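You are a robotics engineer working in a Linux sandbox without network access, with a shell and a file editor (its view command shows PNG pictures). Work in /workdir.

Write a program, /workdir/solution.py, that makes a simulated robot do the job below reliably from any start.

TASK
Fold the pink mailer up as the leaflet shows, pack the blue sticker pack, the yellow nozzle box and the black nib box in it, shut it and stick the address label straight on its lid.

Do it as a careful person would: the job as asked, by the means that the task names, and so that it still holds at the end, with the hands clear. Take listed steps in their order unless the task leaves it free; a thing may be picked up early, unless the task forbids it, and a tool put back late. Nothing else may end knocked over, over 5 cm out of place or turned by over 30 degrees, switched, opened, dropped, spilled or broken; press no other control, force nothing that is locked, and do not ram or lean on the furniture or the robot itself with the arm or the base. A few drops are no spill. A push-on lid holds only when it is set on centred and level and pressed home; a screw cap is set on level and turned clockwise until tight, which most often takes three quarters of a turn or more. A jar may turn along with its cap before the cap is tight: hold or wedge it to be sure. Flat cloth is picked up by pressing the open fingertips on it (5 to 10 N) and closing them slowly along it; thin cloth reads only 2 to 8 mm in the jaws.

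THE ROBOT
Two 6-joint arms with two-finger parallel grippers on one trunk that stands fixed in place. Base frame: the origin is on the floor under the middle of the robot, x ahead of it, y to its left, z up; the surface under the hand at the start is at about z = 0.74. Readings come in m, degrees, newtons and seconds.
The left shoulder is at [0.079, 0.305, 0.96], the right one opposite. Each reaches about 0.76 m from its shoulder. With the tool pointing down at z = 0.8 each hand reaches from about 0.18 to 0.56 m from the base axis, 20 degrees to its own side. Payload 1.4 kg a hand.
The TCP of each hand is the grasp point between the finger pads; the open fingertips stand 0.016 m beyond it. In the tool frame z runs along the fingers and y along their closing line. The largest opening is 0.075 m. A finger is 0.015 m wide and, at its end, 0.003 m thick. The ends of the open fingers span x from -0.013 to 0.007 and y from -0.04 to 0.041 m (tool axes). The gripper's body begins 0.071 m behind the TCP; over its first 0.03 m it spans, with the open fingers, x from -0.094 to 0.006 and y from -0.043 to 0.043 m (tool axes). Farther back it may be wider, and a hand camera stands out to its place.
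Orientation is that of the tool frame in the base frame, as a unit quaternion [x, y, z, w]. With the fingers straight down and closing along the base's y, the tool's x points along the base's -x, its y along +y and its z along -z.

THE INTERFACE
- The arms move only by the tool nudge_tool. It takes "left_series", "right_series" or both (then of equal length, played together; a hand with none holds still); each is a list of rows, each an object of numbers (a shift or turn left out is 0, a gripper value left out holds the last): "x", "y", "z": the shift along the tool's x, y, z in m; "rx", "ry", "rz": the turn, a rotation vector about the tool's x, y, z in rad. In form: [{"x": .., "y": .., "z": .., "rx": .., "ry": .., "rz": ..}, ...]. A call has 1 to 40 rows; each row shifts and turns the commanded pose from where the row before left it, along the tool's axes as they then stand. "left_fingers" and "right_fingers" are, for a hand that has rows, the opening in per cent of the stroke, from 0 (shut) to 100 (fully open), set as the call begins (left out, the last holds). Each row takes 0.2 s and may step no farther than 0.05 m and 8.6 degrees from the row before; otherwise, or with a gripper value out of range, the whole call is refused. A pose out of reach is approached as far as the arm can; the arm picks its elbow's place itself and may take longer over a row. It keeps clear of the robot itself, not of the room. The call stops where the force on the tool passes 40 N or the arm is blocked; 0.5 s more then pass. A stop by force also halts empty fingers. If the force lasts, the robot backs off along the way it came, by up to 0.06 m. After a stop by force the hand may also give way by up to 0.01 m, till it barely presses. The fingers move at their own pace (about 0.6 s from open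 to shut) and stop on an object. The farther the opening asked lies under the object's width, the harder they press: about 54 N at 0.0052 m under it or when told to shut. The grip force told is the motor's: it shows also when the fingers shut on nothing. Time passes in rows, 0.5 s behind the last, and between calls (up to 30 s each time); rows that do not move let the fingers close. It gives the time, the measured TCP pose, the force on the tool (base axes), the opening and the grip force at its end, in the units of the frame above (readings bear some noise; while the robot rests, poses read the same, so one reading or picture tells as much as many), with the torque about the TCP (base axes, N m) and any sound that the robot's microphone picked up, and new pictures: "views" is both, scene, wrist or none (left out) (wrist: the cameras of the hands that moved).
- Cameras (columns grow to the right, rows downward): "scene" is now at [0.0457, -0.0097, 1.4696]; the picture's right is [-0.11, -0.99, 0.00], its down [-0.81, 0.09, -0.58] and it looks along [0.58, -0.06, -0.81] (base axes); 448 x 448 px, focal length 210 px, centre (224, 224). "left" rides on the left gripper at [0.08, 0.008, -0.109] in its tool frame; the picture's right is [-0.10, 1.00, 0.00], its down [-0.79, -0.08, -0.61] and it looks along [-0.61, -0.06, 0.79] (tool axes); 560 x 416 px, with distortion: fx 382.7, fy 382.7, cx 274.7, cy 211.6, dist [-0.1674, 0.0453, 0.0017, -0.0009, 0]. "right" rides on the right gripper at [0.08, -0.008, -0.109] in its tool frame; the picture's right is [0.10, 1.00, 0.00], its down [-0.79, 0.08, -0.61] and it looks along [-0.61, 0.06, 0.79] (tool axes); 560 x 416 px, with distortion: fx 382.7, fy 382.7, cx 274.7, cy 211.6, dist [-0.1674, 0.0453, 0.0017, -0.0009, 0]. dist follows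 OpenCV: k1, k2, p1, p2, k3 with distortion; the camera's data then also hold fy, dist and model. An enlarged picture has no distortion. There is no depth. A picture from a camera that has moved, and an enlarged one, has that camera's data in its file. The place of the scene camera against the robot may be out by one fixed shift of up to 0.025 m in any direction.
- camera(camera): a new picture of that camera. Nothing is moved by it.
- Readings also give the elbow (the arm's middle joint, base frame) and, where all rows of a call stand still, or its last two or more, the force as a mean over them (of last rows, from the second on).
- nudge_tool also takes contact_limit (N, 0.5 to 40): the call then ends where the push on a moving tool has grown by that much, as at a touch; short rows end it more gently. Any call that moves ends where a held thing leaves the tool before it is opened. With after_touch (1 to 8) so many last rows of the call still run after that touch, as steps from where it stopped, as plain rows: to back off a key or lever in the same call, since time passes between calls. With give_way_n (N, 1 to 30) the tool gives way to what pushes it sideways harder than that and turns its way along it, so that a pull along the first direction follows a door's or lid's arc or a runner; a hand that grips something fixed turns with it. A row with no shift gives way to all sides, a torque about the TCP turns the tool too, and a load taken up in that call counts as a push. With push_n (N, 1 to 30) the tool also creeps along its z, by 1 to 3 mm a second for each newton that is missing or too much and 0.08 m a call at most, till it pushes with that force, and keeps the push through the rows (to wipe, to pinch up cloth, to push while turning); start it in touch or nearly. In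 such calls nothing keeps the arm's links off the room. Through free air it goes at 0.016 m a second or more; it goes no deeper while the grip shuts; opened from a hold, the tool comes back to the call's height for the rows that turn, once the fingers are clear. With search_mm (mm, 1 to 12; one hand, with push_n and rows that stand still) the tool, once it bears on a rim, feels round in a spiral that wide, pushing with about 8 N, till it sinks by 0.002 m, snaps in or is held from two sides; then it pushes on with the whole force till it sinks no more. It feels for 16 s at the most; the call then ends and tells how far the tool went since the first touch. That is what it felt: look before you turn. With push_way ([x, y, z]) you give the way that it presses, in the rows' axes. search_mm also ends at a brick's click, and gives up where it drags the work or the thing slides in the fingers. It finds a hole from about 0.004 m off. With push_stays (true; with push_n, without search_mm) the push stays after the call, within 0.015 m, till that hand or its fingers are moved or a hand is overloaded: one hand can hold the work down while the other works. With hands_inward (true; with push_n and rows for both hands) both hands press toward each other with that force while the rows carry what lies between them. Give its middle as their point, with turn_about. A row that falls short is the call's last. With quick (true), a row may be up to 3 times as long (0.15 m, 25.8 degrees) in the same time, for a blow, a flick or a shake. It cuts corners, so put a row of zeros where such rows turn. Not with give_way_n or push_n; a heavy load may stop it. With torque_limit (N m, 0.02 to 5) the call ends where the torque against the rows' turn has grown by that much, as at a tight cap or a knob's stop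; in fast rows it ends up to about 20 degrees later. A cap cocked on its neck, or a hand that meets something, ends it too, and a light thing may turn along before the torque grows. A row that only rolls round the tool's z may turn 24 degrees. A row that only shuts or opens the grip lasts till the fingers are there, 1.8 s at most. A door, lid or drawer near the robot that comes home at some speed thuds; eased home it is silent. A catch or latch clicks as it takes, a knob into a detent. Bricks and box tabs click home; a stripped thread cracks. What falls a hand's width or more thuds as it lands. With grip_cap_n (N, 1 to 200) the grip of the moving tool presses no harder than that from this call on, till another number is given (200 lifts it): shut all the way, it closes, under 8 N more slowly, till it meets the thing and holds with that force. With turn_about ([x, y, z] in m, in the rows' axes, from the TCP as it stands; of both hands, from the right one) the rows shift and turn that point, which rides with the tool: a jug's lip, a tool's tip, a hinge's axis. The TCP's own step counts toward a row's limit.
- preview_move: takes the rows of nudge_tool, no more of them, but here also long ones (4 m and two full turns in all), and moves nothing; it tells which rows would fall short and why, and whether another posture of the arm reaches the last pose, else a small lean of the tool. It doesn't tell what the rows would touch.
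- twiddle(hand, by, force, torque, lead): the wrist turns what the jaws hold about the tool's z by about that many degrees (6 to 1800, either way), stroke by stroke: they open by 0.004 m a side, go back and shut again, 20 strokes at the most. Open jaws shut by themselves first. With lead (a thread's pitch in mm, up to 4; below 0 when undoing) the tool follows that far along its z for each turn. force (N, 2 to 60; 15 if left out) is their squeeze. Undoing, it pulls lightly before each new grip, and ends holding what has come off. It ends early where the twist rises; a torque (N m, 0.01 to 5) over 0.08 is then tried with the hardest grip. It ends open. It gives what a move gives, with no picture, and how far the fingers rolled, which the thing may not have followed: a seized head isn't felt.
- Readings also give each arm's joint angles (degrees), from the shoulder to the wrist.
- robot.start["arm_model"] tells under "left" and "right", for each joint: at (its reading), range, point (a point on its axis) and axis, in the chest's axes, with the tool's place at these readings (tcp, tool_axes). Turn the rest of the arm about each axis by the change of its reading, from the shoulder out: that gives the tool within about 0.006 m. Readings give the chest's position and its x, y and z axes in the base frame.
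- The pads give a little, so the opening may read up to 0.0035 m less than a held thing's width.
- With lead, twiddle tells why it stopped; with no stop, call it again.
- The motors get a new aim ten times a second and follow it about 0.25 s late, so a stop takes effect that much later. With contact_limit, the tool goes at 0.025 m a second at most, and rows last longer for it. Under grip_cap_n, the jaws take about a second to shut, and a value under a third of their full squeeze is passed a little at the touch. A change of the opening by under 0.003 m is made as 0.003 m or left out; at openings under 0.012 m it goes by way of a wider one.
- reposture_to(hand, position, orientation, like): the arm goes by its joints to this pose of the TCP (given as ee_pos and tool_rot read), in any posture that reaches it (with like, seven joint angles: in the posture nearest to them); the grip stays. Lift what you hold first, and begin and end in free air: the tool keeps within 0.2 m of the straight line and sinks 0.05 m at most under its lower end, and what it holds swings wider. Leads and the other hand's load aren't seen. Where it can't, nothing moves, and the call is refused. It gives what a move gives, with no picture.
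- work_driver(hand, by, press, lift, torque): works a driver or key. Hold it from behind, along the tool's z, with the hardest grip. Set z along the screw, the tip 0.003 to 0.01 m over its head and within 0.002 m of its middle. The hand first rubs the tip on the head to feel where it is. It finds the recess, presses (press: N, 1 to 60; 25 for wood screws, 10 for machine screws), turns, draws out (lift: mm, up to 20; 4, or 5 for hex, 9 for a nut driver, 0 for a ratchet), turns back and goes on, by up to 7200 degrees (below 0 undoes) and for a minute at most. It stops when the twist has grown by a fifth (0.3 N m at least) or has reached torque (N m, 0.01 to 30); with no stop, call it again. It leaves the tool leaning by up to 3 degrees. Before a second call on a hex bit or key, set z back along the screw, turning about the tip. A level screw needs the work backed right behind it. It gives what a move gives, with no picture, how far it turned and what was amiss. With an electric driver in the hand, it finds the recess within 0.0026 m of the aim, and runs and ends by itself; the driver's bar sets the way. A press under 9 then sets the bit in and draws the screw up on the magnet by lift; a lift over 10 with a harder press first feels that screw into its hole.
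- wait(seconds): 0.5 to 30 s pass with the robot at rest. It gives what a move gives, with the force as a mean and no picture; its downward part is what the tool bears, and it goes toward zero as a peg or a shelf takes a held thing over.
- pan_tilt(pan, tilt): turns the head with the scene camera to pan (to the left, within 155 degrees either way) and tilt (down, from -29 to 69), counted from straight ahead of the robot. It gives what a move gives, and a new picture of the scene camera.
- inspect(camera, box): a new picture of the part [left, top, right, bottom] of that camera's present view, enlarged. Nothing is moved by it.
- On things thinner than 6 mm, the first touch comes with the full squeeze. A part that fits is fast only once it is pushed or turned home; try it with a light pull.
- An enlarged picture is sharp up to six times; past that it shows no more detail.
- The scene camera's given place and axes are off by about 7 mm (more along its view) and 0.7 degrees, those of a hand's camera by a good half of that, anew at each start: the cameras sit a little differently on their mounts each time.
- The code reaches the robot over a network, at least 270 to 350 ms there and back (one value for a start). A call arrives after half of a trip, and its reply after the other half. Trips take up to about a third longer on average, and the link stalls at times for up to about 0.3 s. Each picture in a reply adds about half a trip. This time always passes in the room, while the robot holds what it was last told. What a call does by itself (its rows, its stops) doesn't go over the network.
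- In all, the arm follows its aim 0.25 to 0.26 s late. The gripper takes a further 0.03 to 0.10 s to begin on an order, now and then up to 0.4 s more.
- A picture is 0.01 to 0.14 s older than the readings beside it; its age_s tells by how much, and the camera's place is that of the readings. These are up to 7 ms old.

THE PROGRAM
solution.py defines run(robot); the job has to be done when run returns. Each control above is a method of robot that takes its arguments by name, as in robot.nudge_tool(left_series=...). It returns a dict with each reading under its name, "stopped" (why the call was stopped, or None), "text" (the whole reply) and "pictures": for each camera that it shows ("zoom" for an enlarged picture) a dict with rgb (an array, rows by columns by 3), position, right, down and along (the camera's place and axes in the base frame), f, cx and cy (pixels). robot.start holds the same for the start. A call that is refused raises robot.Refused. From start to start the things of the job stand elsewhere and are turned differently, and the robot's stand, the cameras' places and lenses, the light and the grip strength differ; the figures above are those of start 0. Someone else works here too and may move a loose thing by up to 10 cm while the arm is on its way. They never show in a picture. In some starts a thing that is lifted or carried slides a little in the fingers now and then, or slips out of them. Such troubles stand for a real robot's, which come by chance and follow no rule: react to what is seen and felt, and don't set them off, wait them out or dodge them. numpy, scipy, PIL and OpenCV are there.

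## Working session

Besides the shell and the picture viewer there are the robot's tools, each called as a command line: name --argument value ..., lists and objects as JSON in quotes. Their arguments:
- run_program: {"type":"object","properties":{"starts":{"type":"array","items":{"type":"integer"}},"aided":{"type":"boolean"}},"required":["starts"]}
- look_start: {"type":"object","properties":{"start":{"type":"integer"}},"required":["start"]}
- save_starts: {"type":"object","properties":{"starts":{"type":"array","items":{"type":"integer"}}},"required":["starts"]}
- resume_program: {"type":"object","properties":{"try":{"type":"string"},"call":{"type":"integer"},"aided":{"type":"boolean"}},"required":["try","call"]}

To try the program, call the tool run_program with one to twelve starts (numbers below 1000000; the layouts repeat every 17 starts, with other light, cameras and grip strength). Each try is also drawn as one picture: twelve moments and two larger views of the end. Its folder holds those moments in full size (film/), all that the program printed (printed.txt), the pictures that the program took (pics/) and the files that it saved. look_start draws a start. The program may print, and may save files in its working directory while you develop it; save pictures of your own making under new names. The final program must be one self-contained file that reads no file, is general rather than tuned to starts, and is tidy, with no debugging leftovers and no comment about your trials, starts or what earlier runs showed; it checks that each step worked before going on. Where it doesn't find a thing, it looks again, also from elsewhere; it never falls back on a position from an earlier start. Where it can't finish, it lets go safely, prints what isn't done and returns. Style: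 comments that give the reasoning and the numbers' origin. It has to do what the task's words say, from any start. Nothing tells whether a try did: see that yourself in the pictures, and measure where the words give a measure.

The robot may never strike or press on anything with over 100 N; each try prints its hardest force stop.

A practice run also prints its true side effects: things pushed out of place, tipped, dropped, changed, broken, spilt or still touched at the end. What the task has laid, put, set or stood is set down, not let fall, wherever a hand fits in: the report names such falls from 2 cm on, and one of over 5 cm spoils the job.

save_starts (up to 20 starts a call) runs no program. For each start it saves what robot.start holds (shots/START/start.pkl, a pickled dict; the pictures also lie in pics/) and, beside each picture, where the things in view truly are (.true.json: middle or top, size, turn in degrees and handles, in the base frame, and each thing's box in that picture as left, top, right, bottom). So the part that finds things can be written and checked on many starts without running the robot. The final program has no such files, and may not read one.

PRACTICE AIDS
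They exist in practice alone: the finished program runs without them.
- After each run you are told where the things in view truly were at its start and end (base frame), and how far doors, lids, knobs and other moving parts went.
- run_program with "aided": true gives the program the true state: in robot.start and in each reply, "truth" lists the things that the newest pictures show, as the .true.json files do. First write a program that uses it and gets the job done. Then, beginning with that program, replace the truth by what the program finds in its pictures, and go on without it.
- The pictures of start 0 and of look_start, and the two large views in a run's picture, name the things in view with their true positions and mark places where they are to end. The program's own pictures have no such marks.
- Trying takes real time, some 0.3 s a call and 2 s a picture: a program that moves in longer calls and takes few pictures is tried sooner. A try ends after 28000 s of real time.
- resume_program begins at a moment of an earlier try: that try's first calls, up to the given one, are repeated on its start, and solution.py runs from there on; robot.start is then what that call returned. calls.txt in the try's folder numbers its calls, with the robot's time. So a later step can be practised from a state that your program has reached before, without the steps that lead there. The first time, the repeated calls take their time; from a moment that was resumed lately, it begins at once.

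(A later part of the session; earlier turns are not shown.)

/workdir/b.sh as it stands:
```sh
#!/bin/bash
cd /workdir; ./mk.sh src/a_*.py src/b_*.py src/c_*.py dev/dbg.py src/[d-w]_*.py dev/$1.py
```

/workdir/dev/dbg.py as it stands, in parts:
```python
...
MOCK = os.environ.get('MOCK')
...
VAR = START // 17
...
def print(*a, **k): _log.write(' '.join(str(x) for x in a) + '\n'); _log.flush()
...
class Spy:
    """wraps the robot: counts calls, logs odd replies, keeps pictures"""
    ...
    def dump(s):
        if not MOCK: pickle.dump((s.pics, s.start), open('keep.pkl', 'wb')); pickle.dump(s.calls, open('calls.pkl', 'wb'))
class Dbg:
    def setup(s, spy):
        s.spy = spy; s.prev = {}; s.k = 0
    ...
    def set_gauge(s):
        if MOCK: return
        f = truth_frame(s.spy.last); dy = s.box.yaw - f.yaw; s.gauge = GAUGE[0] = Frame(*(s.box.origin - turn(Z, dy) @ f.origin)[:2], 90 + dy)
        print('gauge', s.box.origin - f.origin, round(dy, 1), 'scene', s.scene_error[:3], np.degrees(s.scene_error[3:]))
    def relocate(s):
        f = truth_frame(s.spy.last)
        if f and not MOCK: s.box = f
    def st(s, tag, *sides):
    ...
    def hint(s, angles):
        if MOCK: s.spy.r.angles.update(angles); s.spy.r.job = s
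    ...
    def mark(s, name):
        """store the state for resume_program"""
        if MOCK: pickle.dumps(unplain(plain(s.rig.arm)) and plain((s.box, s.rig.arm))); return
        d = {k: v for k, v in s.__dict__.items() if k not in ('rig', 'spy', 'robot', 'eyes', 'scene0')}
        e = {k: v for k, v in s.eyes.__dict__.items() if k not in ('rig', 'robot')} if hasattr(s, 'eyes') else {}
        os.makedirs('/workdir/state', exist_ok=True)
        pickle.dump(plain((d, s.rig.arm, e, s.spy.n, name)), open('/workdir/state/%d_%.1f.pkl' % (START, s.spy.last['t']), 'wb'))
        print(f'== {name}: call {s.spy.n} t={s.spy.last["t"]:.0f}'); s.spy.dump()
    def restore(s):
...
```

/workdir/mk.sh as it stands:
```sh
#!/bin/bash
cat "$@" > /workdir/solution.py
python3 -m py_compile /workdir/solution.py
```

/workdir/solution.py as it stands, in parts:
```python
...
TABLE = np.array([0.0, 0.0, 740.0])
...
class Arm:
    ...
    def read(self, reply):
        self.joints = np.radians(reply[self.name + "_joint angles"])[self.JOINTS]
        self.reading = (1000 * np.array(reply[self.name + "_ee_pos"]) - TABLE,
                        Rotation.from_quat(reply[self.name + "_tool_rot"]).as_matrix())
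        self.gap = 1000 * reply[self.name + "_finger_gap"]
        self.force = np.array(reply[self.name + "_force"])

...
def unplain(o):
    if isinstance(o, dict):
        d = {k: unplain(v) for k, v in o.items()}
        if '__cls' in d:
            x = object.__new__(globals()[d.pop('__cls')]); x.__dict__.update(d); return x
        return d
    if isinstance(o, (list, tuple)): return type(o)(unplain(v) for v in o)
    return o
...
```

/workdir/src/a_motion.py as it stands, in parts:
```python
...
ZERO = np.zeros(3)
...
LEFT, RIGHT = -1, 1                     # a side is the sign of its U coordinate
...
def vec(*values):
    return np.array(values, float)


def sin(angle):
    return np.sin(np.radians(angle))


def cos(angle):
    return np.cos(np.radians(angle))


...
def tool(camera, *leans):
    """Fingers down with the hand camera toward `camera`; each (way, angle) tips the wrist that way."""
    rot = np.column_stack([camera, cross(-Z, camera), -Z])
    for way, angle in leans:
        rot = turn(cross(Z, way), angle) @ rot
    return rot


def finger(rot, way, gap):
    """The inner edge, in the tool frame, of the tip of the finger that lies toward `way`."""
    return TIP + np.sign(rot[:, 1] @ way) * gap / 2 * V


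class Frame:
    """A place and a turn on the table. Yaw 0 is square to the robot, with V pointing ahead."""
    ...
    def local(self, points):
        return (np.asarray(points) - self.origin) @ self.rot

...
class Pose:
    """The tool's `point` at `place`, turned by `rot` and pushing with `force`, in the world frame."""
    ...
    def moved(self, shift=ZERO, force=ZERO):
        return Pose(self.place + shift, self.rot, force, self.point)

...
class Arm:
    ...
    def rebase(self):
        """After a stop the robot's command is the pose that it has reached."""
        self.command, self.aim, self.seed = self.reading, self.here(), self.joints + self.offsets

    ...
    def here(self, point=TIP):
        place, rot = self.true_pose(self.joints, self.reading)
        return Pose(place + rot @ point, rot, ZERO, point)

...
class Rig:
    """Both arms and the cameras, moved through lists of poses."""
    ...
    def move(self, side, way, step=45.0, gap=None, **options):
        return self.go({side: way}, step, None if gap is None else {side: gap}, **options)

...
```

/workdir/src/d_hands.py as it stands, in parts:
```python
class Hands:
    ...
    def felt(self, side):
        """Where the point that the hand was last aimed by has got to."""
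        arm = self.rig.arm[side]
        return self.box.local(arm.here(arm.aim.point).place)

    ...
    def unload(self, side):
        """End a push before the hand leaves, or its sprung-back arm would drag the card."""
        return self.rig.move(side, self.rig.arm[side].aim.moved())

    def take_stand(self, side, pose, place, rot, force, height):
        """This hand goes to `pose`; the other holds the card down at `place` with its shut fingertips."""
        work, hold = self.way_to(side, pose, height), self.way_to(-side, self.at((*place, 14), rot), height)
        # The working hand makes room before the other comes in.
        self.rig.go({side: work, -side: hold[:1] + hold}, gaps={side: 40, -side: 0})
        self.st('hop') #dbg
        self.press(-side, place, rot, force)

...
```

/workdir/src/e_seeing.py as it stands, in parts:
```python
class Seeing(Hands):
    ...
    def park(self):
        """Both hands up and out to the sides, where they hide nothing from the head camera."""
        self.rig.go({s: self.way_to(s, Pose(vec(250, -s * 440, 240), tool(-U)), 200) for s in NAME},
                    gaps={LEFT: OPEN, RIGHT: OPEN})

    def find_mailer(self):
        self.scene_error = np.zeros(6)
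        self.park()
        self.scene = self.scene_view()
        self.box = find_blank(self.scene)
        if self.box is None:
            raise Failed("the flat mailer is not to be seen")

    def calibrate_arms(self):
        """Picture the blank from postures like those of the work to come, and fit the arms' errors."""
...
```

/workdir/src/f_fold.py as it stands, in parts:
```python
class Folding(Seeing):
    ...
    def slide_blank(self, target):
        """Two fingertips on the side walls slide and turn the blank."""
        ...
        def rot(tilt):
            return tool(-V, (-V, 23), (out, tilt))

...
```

View /workdir/pics/leaf.png

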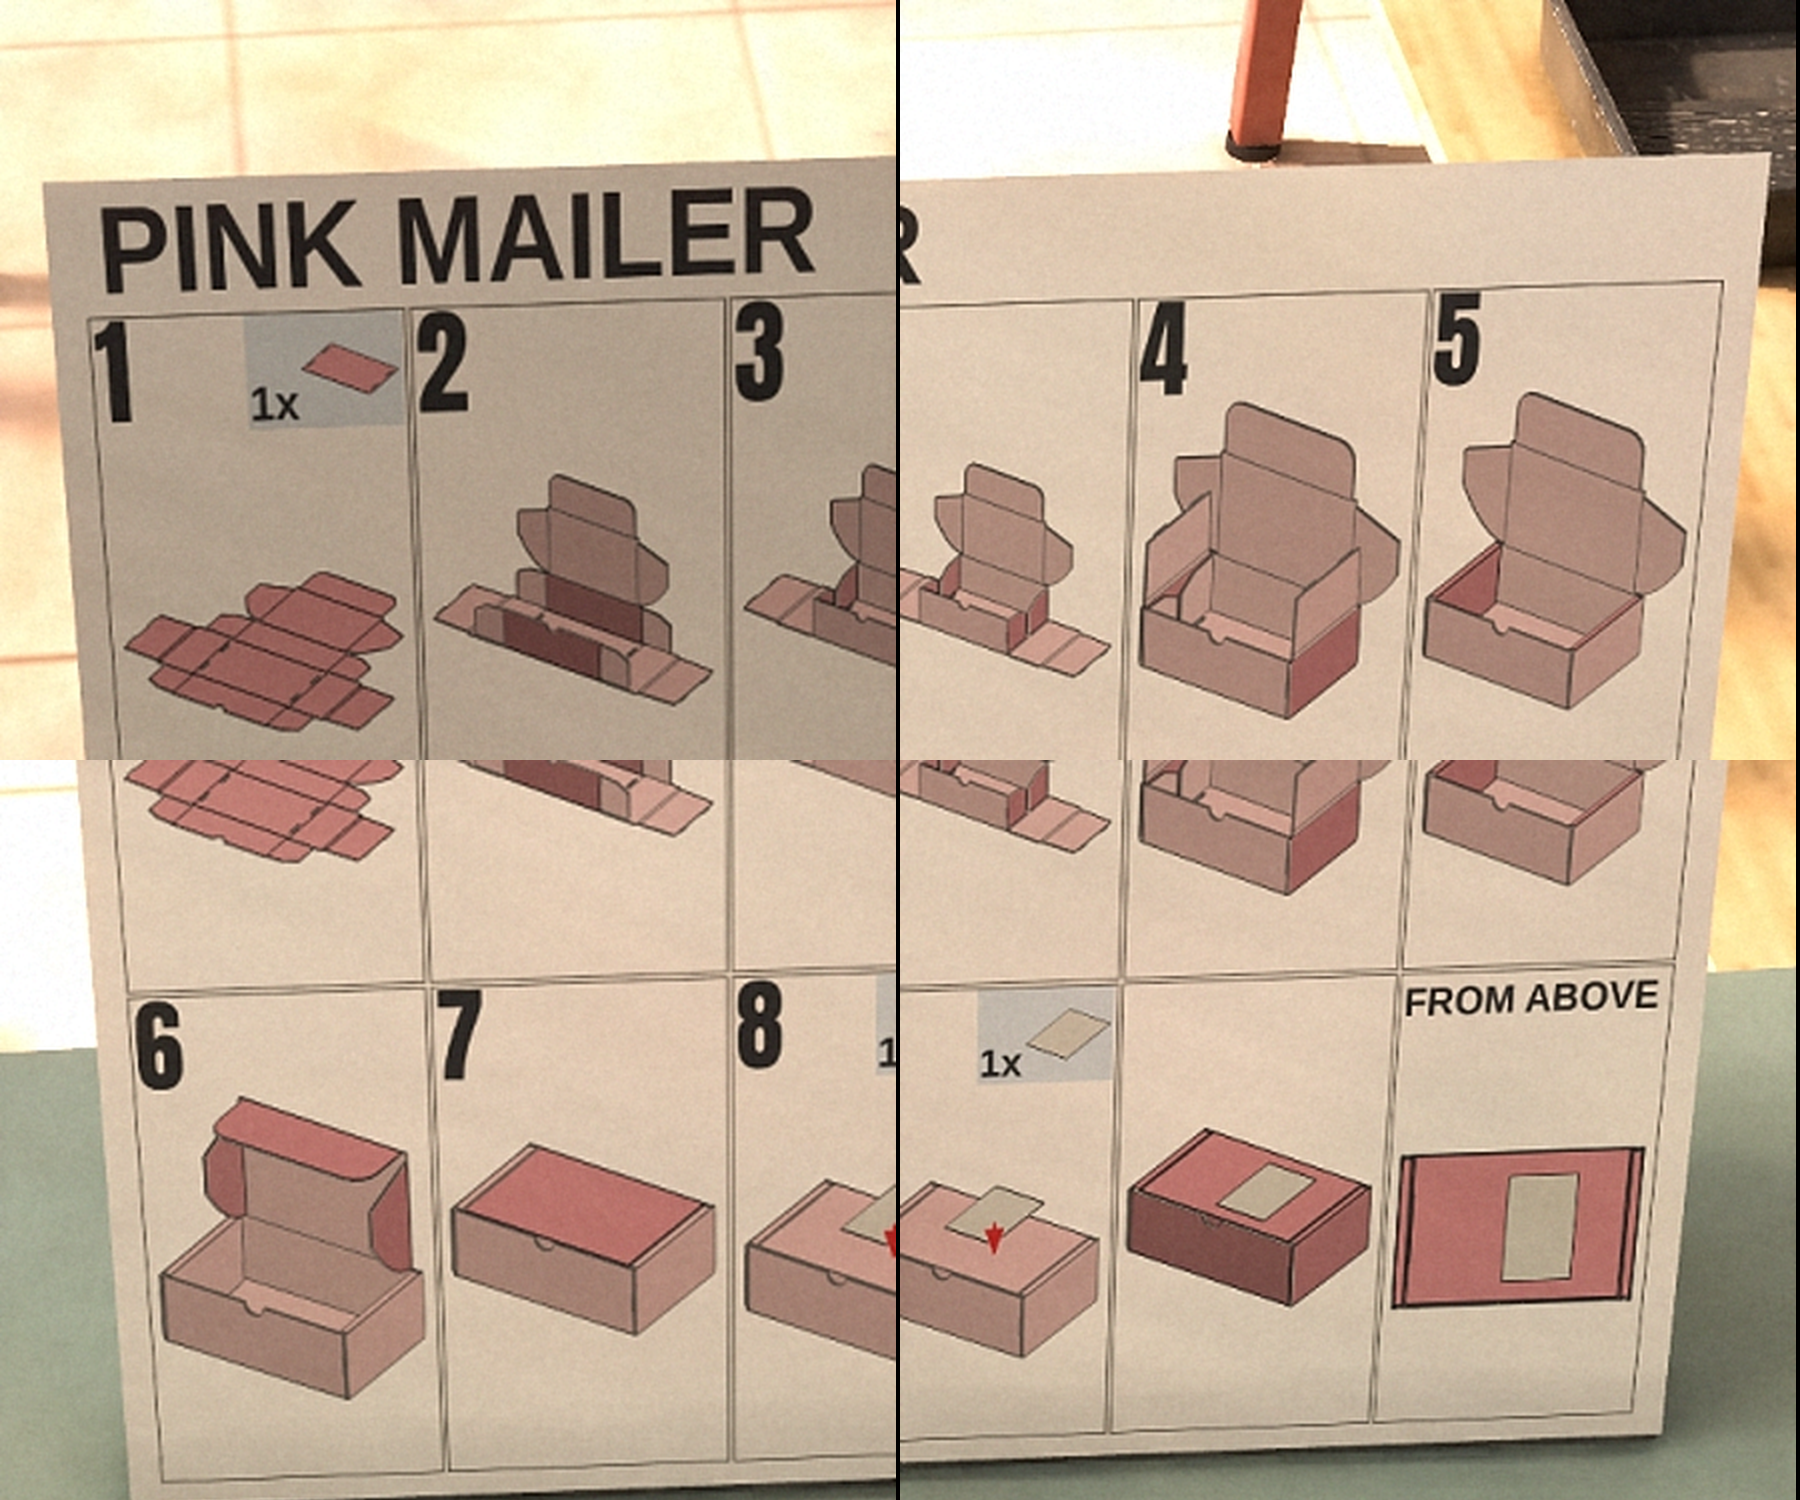

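```bash
cd /workdir; cat > dev/x3.py <<'EOF'
class Job(Folding,Dbg):
    def __init__(s,robot):
        spy=Spy(robot); s.setup(spy); s.rig=Rig(spy); s.hint({})
    def near(s): return RIGHT if s.box.origin[1]<0 else LEFT
    def wall(s):
        if MOCK: return 0
        return [t['now'] for t in s.spy.last['truth'] if 'now' in t and t['name'].endswith('front wall')][0]
    def trial(s,side,mode,tilt,lean,push,u=62,fast=False):
        out=side*U; arm=s.rig.arm[side]; s.relocate(); rot=tool(out,(out,lean),(-V,tilt)); point=finger(rot,-V,50); log=[]
        at=lambda p,f=ZERO: s.at(p,rot,f,point)
        def note(tag):
            p=s.felt(side); F=s.box.rot.T@arm.force; log.append(f'{tag}({p[1]+135:.1f},{p[2]-z0:.1f}|{-F[1]:.0f},{F[2]:.0f}|{71*sin(s.wall()):.1f})')
        clear=vec(side*u,-139,0); z0=0
        s.rig.move(side,[at(clear+25*Z),at(clear+9*Z)],25,gap=50,hold=1)
        aim=clear+(clear+9*Z-s.felt(side)); free=arm.force[2]
        for h in (1,-.5,-2,-3.5,-5):
            s.rig.move(side,at(aim+h*Z),4,hold=1)
            if arm.force[2]-free>6: break
        note('t'); z0=s.felt(side)[2]; aim=aim+h*Z
        if mode=='drag':
            hold=s.rig.arm[-side].aim; s.rig.move(side,at(aim,push*V*.7-4*Z),3,hold=1)
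            s.rig.move(-side,Pose(hold.place-s.box.rot@(7*V),hold.rot,hold.force-s.box.rot@(8*V),hold.point),3,hold=1); note('d')
            s.rig.move(-side,Pose(s.rig.arm[-side].here().place*(U+V)+hold.place*Z,hold.rot,hold.force-s.box.rot@(push*V/2),hold.point),3); 
        elif mode=='ease':
            aim=aim+5*V
            for _ in range(5):
                s.rig.move(side,at(aim,push*V-2*Z),3,hold=1)
                if arm.force[2]-free<7: break
                aim=aim+np.clip((arm.force[2]-free)/14,0.6,2)*Z
        else:
            s.rig.move(side,[at(aim+k*V+push*V*k/7*0,push*V*k/7) for k in (1,2,3,4,5,6,7)],3,hold=3,push_n=2.0,push_way=list(map(float,rot.T@-Z)))
            now=s.felt(side); arm.rebase() if 0 else 0
        note('e'); start=aim*Z+s.felt(side)*(U+V)
        if mode=='skim':
            arm.rebase(); start=s.box.local(arm.here(point).place)
        def arc(a):
            radial,up=cos(a)*V-sin(a)*Z,sin(a)*V+cos(a)*Z
            return at(start+71*(V-radial),push*radial+min(a/8,1.5)*up-Z)
        for a in ((11,) if fast else (2,4,7,11)):
            s.rig.move(side,arc(a),4 if fast else 9); note(a)
            if a>3 and s.wall()<.5: break
        if s.wall()>3: s.rig.move(side,arc(a),hold=8); note('w')
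        aim=arm.aim; s.rig.move(side,[aim.moved(force=aim.force/3),aim.moved(s.box.rot@(8*Z-14*V))],12)
        print(mode,tilt,lean,push,u,'F'*fast,*log)
    def steps(s):
        def cal():
            s.box=Frame(*MOCK_BOX,0) if MOCK else None
            s.park() if MOCK else s.find_mailer()
            s.calibrate_arms(); s.set_gauge()
        def drag():
            s.table_edge=200; s.slide_blank(Frame(395,-30,0))
        def tests():
            side=RIGHT; out=side*U
            for mode,tilt,lean,push,u,fast in TESTS[VAR%3]:
                s.relocate()
                if s.rig.arm[-side].aim.force[2]>-5 or np.linalg.norm(s.felt(-side)[:2]-[-10,15])>14:
                    s.unload(-side); s.take_stand(side,s.at((62,-140,45),tool(out,(out,14),(-V,13))),(-10,15),tool(-out,(-out,38)),22,60)
                s.trial(side,mode,tilt,lean,push,u,fast); s.st('x')
        return [('cal',cal),('drag',drag),('tests',tests)]
TESTS=[[('ease',13,14,9,62,0),('drag',13,14,9,62,0),('drag',13,14,5,62,0),('drag',7,3,9,80,0),('drag',20,3,9,80,0),('drag',13,14,9,62,1),('ease',7,3,5,80,0),('skim',13,14,7,62,0)],
       [('drag',13,3,9,80,0),('drag',13,25,9,62,0),('drag',7,14,14,62,0),('ease',20,14,6,62,0),('ease',13,3,6,80,1),('drag',20,14,6,62,1),('drag',13,14,9,112,0),('skim',13,3,7,80,0)],[]]
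def run(robot):
    j=Job(robot); done=j.restore()
    try:
        for name,f in j.steps():
            if done:
                if name==done: done=None
                continue
            f(); j.relocate(); j.mark(name)
    except Failed as e: print('FAILED',e)
    j.spy.dump()
EOF
./b.sh x3; python3 dev/mock.py 0 395,-30 | grep -v '^ease\|^drag\|^skim' | cut -c1-200;  python3 dev/mock.py 22 395,-30 | grep -v '^ease\|^drag\|^skim' | cut -c1-200
```

```text
  x arms=26(plate/f-b)
  x trunk=22(r:m6/1)
  x arms=27(plate/m5)
time 165
  x arms=26(plate/f-b)
time 165
```

run_program --starts '[0,22]' --aided true

```text
start 0: the program ran to its end; ended at 170 s after 99 calls; force stops 0; side effects: mo box is still touched; picture: runs/030_start0/film.png
truly, at the start (base frame, m): pink mailer middle [0.367, -0.044, 0.741], turned -120.0 degrees; blue sticker pack middle [0.459, -0.447, 0.756], turned 165.0 degrees; pink mailer inside top [0.371, -0.046, 0.743], turned -120.0 degrees; yellow nozzle box middle [0.436, -0.529, 0.756], turned 165.0 degrees; black nib box middle [0.482, -0.366, 0.756], turned 165.0 degrees; address label middle [0.432, 0.34, 0.815], turned -102.0 degrees; label feeder middle [0.469, 0.331, 0.777], turned -102.0 degrees; pink mailer right inner wall middle [0.258, -0.231, 0.741], turned to 0.0 degrees (shut 90.0, open 0.0); pink mailer right wall top middle [0.277, -0.198, 0.741], turned to 0.0 degrees (shut 90.0, open 0.0); pink mailer right outer wall middle [0.297, -0.164, 0.741], turned to 0.0 degrees (shut 90.0, open 0.0); pink mailer right back ear middle [0.387, -0.205, 0.741], turned to 0.0 degrees (shut 90.0, open 0.0); pink mailer right front ear middle [0.218, -0.106, 0.741], turned to -0.0 degrees (shut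 90.0, open 0.0); pink mailer right lid wing middle [0.478, -0.247, 0.741], turned to 0.0 degrees (shut 90.0, open 0.0); pink mailer back wall middle [0.453, -0.095, 0.741], turned to -0.0 degrees (shut 90.0, open 0.0); pink mailer left front ear middle [0.348, 0.116, 0.741], turned to -0.0 degrees (shut 90.0, open 0.0); order goods board middle [0.459, -0.447, 0.744], turned 165.0 degrees
truly, at the end (base frame, m): pink mailer middle [0.383, -0.02, 0.741], turned -87.0 degrees; blue sticker pack middle [0.459, -0.447, 0.756], turned 165.0 degrees; pink mailer inside top [0.387, -0.02, 0.743], turned -87.0 degrees; yellow nozzle box middle [0.436, -0.529, 0.756], turned 165.0 degrees; black nib box middle [0.482, -0.366, 0.756], turned 165.0 degrees; pink mailer front wall middle [0.284, -0.025, 0.741], turned to 0.0 degrees (shut 90.0, open 0.0); pink mailer right front ear middle [0.291, -0.154, 0.742], turned to 0.2 degrees (shut 90.0, open 0.0); pink mailer back wall middle [0.483, -0.015, 0.741], turned to 0.0 degrees (shut 90.0, open 0.0); pink mailer left outer wall middle [0.376, 0.119, 0.742], turned to 0.1 degrees (shut 90.0, open 0.0); pink mailer right outer wall middle [0.39, -0.159, 0.742], turned to 0.1 degrees (shut 90.0, open 0.0); pink mailer left back ear middle [0.475, 0.113, 0.742], turned to 0.1 degrees (shut 90.0, open 0.0); pink mailer left front ear middle [0.279, 0.104, 0.742], turned to 0.0 degrees (shut 90.0, open 0.0); pink mailer left wall top middle [0.374, 0.157, 0.742], turned to 0.2 degrees (shut 90.0, open 0.0); pink mailer right wall top middle [0.392, -0.198, 0.742], turned to 0.3 degrees (shut 90.0, open 0.0); pink mailer right back ear middle [0.488, -0.144, 0.742], turned to 0.3 degrees (shut 90.0, open 0.0); pink mailer lid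 middle [0.58, -0.01, 0.741], turned to -0.0 degrees (shut 90.0, open 0.0)
truly, parts that move: pink mailer right inner wall turns from 90 (shut) to 0 (open) degrees: 0 at the start, -0.2 to 0 on the way, -0 at the end; pink mailer right wall top turns from 90 (shut) to 0 (open) degrees: 0 at the start, 0 to 0.9 on the way, 0.3 at the end; pink mailer right outer wall turns from 90 (shut) to 0 (open) degrees: 0 at the start, -0.1 to 0.1 on the way, 0.1 at the end; pink mailer right back ear turns from 90 (shut) to 0 (open) degrees: 0 at the start, 0 to 0.3 on the way, 0.3 at the end; pink mailer right front ear turns from 90 (shut) to 0 (open) degrees: -0 at the start, -0 to 0.2 on the way, 0.2 at the end; pink mailer right lid wing turns from 90 (shut) to 0 (open) degrees: 0 at the start, 0 to 0 on the way, 0 at the end; pink mailer back wall turns from 90 (shut) to 0 (open) degrees: -0 at the start, -0 to -0 on the way, 0 at the end; pink mailer left front ear turns from 90 (shut) to 0 (open) degrees: -0 at the start, -0 to 0.1 on the way, 0 at the end

start 22: the program ran to its end; ended at 192 s after 111 calls; force stops 1, the hardest at 40 N; side effects: mo box is still touched; picture: runs/030_start22/film.png
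truly, at the start (base frame, m): pink mailer middle [0.411, -0.051, 0.741], turned -107.0 degrees; blue sticker pack middle [0.557, -0.517, 0.756], turned -114.0 degrees; pink mailer inside top [0.415, -0.053, 0.743], turned -107.0 degrees; yellow nozzle box middle [0.635, -0.551, 0.756], turned -114.0 degrees; black nib box middle [0.479, -0.482, 0.756], turned -114.0 degrees; address label middle [0.353, 0.298, 0.815], turned -78.0 degrees; label feeder middle [0.39, 0.306, 0.777], turned -78.0 degrees; pink mailer left inner wall middle [0.474, 0.155, 0.741], turned to 0.0 degrees (shut 90.0, open 0.0); pink mailer left front ear middle [0.355, 0.1, 0.741], turned to -0.0 degrees (shut 90.0, open 0.0); pink mailer left wall top middle [0.463, 0.119, 0.741], turned to 0.0 degrees (shut 90.0, open 0.0); pink mailer left outer wall middle [0.452, 0.082, 0.741], turned to 0.0 degrees (shut 90.0, open 0.0); pink mailer right inner wall middle [0.348, -0.258, 0.741], turned to 0.0 degrees (shut 90.0, open 0.0); pink mailer front wall middle [0.316, -0.023, 0.741], turned to 0.0 degrees (shut 90.0, open 0.0)
truly, at the end (base frame, m): pink mailer middle [0.389, -0.022, 0.741], turned -88.0 degrees; blue sticker pack middle [0.557, -0.517, 0.756], turned -114.0 degrees; pink mailer inside top [0.393, -0.022, 0.743], turned -88.0 degrees; yellow nozzle box middle [0.635, -0.551, 0.756], turned -114.0 degrees; black nib box middle [0.479, -0.482, 0.756], turned -114.0 degrees; address label middle [0.353, 0.298, 0.815], turned -78.0 degrees; pink mailer right front ear middle [0.295, -0.154, 0.742], turned to 0.0 degrees (shut 90.0, open 0.0); pink mailer front wall middle [0.289, -0.025, 0.741], turned to 0.0 degrees (shut 90.0, open 0.0); pink mailer back wall middle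 [0.488, -0.018, 0.741], turned to 0.0 degrees (shut 90.0, open 0.0); pink mailer left outer wall middle [0.384, 0.117, 0.742], turned to 0.1 degrees (shut 90.0, open 0.0); pink mailer right outer wall middle [0.394, -0.161, 0.742], turned to 0.1 degrees (shut 90.0, open 0.0); pink mailer left back ear middle [0.482, 0.11, 0.742], turned to 0.0 degrees (shut 90.0, open 0.0); pink mailer right wall top middle [0.395, -0.2, 0.742], turned to 0.3 degrees (shut 90.0, open 0.0); pink mailer left front ear middle [0.286, 0.103, 0.742], turned to 0.0 degrees (shut 90.0, open 0.0); pink mailer left wall top middle [0.382, 0.156, 0.742], turned to -0.0 degrees (shut 90.0, open 0.0); pink mailer right inner wall middle [0.396, -0.238, 0.742], turned to -0.0 degrees (shut 90.0, open 0.0)
truly, parts that move: pink mailer left inner wall turns from 90 (shut) to 0 (open) degrees: 0 at the start, 0 to 0 on the way, 0 at the end; pink mailer left front ear turns from 90 (shut) to 0 (open) degrees: -0 at the start, -0 to -0 on the way, 0 at the end; pink mailer left wall top turns from 90 (shut) to 0 (open) degrees: 0 at the start, 0 to 0.3 on the way, -0 at the end; pink mailer left outer wall turns from 90 (shut) to 0 (open) degrees: 0 at the start, 0 to 0.7 on the way, 0.1 at the end; pink mailer right inner wall turns from 90 (shut) to 0 (open) degrees: 0 at the start, 0 to 0 on the way, -0 at the end; pink mailer front wall turns from 90 (shut) to 0 (open) degrees: 0 at the start, 0 to 6.7 on the way, 0 at the end; pink mailer right wall top turns from 90 (shut) to 0 (open) degrees: 0 at the start, 0 to 1 on the way, 0.3 at the end; pink mailer right outer wall turns from 90 (shut) to 0 (open) degrees: 0 at the start, 0 to 0.1 on the way, 0.1 at the end
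```

```bash
cd /workdir; for s in 0 22; do echo == $s; tail -n +6 runs/030_start$s/log.txt | cut -c1-260; done
```

```text
== 0
== drag: call 14 t=40
[16] hop 
ease 13 14 9 62  t(-4.8,5.6|5,29|0.1) e(5.1,2.8|5,3|0.1) 2(9.1,5.1|6,-2|1.6) 4(9.2,7.0|6,-3|3.6) 7(9.7,10.2|4,-3|6.7) 11(30.1,20.8|0,-2|0.5)
[30] x  |-0,3 y1 t0
drag 13 14 9 62  t(-4.8,5.5|5,29|0.5) d(-2.0,1.0|10,28|0.5) e(-2.0,1.0|9,28|0.5) 2(-0.2,1.7|10,20|0.5) 4(-0.3,2.1|9,12|0.5)
[38] x  |-0,-3 y0 t0
drag 13 14 5 62  t(-4.1,6.0|4,28|0.5) d(-2.8,-0.5|6,31|0.5) e(-2.8,-0.4|7,31|0.5) 2(-1.2,1.0|8,16|0.5) 4(-1.0,1.7|6,5|0.5)
[46] x  |-1,-5 y1 t0
[48] hop 
drag 7 3 9 80  t(-4.1,5.5|1,14|0.5) d(-1.8,-0.2|5,21|0.5) e(-1.8,-0.2|5,21|0.5) 2(2.3,1.0|10,7|0.6) 4(2.7,1.5|7,-1|0.7) 7(3.1,4.9|7,-3|3.8) 11(4.8,10.0|6,-5|9.0) w(4.8,10.1|6,-4|9.1)
[61] x 
drag 20 3 9 80  t(-3.4,6.0|7,28|0.0) d(-1.7,0.8|12,29|0.1) e(-1.6,0.8|11,28|0.1) 2(-0.5,1.7|13,20|0.1) 4(-0.4,2.4|10,10|0.1)
[69] x  |-1,-7 y1 t0
[71] hop 
drag 13 14 9 62 F t(-5.2,4.5|4,30|0.2) d(-2.7,-0.3|9,32|0.2) e(-2.7,-0.4|10,34|0.2) 11(18.7,13.3|1,-1|1.2)
[80] x 
ease 7 3 5 80  t(-4.6,5.2|2,21|1.2) e(-1.9,0.9|4,12|1.2) 2(2.4,1.8|1,-0|1.2) 4(2.7,3.4|3,-4|2.8) 7(3.0,7.5|3,-4|6.9) 11(3.9,12.5|5,-5|11.7) w(3.6,12.8|3,-5|12.1)
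[93] x  |-1,-2 y0 t0
skim 13 14 7 62  t(-5.4,4.5|5,31|0.1) e(23.5,6.0|1,5|0.0) 2(47.5,14.1|2,2|0.0) 4(47.3,16.1|0,-2|0.0)
[99] x 
== tests: call 99 t=170
== 22
== drag: call 14 t=38
[16] hop 
drag 13 3 9 80  t(-4.9,3.8|3,16|0.1) d(-3.4,-0.1|9,18|0.1) e(-3.4,-0.1|9,18|0.1) 2(1.3,1.0|9,5|0.0) 4(1.2,1.2|6,1|0.0)
[26] x 
drag 13 25 9 62  t(-5.8,3.1|8,31|0.2) d(-3.1,0.6|11,34|0.1) e(-3.1,0.6|11,34|0.1) 2(-0.3,3.5|9,13|0.2) 4(-0.1,4.6|6,-3|0.7) 7(0.4,7.5|4,-5|3.7) 11(0.3,12.2|5,-4|8.3) w(0.4,12.2|5,-3|8.3)
[37] x  |0,-2 y1 t0
[39] hop 
  !! 49 stopped in row 1 (left hand): the force on the tool passed its limit at 40 N 
drag 7 14 14 62  t(-5.0,4.1|1,21|0.6) d(-1.3,0.2|8,22|0.6) e(-1.3,0.2|8,23|0.6) 2(3.9,1.5|10,2|0.5) 4(4.4,1.7|9,-1|0.6) 7(24.0,6.5|-1,-2|1.2) 11(51.8,21.7|2,-2|1.1)
[51] x  |-0,3 y1 t0
[53] hop 
ease 20 14 6 62  t(-0.5,5.3|8,30|-0.0) e(2.1,2.5|10,12|-0.0) 2(16.0,8.4|2,2|0.0) 4(22.2,11.8|1,-2|0.0)
[65] x 
[67] hop 
ease 13 3 6 80 F t(-1.7,3.6|2,16|0.0) e(0.6,0.9|8,8|0.0) 11(18.5,14.8|0,-4|0.0)
[78] x 
[80] hop 
drag 20 14 6 62 F t(-0.3,5.6|8,31|-0.0) d(0.9,0.2|10,32|-0.0) e(0.8,0.2|11,32|-0.0) 11(24.4,16.2|-0,-1|0.0)
[89] x 
[91] hop  |-1,-3 y0 t0
drag 13 14 9 112  t(-1.0,3.9|2,20|0.0) d(1.4,0.6|8,17|0.0) e(1.4,0.6|8,18|0.0) 2(3.2,0.9|14,14|0.0) 4(7.1,2.5|7,-1|0.2)
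[101] x 
[103] hop  |-0,-2 y0 t0
skim 13 3 7 80  t(-0.7,5.5|4,26|-0.0) e(25.6,2.4|1,2|0.0) 2(49.7,10.7|4,1|0.0) 4(49.2,11.8|1,-2|0.0)
[111] x 
== tests: call 111 t=192
```

```bash
cd /workdir
cat > dev/zb.py <<'EOF'
import sys,pickle,os,glob; os.environ['MOCK']='9'; sys.path.insert(0,'/workdir')
import solution as S; from solution import *
for run in sys.argv[1:]:
    C=pickle.load(open(f'runs/{run}/calls.pkl','rb'))
    n=run.split('start')[1].split('_')[0]; t0=os.path.getmtime(f'runs/{run}/log.txt')
    d,arms,*_=unplain(pickle.load(open(min(glob.glob(f'state/{n}_*'),key=lambda f:abs(os.path.getmtime(f)-t0)),'rb')))
    for s,a in arms.items():
        out=[];last=None
        for c in C:
            r=c['r']
            if 'left_ee_pos' not in r: continue
            a.read(r)
            if a.force[2]>8:
                low=min(a.here(vec(x,y*(a.gap/2+t),16)).place[2] for x in(-5,6) for y in(-1,1) for t in(0,2.5)); p=a.here().place
                if last is None or np.linalg.norm(p-last)>25: out.append(f"{c['n']}:{low:.1f}/{a.force[2]:.0f}{'c' if a.gap<2 else 'o'}")
                last=p
        print(run,a.name[0],a.mount[:3],*out[:9])
EOF
python3 dev/zb.py 029_start0 029_start9 029_start14 030_start0 030_start22; ls runs | tail -12
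```

```text
029_start0 l [-1.9  2.3 -5.7] 10:0.2/8c 12:0.2/9c 20:0.3/14o
029_start0 r [ 2.3 -2.2  0. ] 10:3.3/18c 11:4.0/17c 12:3.4/16c 17:4.6/21c
029_start9 l [-5.9 -1.6  0. ] 10:1.1/11c 11:1.4/18c 17:3.9/12c
029_start9 r [ 1.8 -3.3 -3.3] 10:-0.1/8c 13:-0.1/10c 20:0.0/16o
029_start14 l [ 2.4  2.9 -4.3] 10:1.8/12c 11:1.6/19c 17:4.6/19c
029_start14 r [ 4.3 -1.6 -6.8] 10:1.2/9c 12:0.7/10c
030_start0 l [-2.1  2.2 -5.7] 11:0.2/8c 17:2.0/10c
030_start0 r [ 2.4 -2.2 -0.1] 10:3.3/18c 11:3.5/16c 12:3.0/15c 20:3.7/29o
030_start22 l [-1.2 -3.4  1. ] 10:-0.1/12c 12:-0.3/9c 17:2.0/15c
030_start22 r [-0.5 -1.3  2.8] 10:2.8/14c 20:2.9/16o 95:1.8/20o 107:4.5/26o
024_start143
025_start9
026_start9
027_start14
027_start9
028_start14
028_start9
029_start0
029_start14
029_start9
030_start0
030_start22
```

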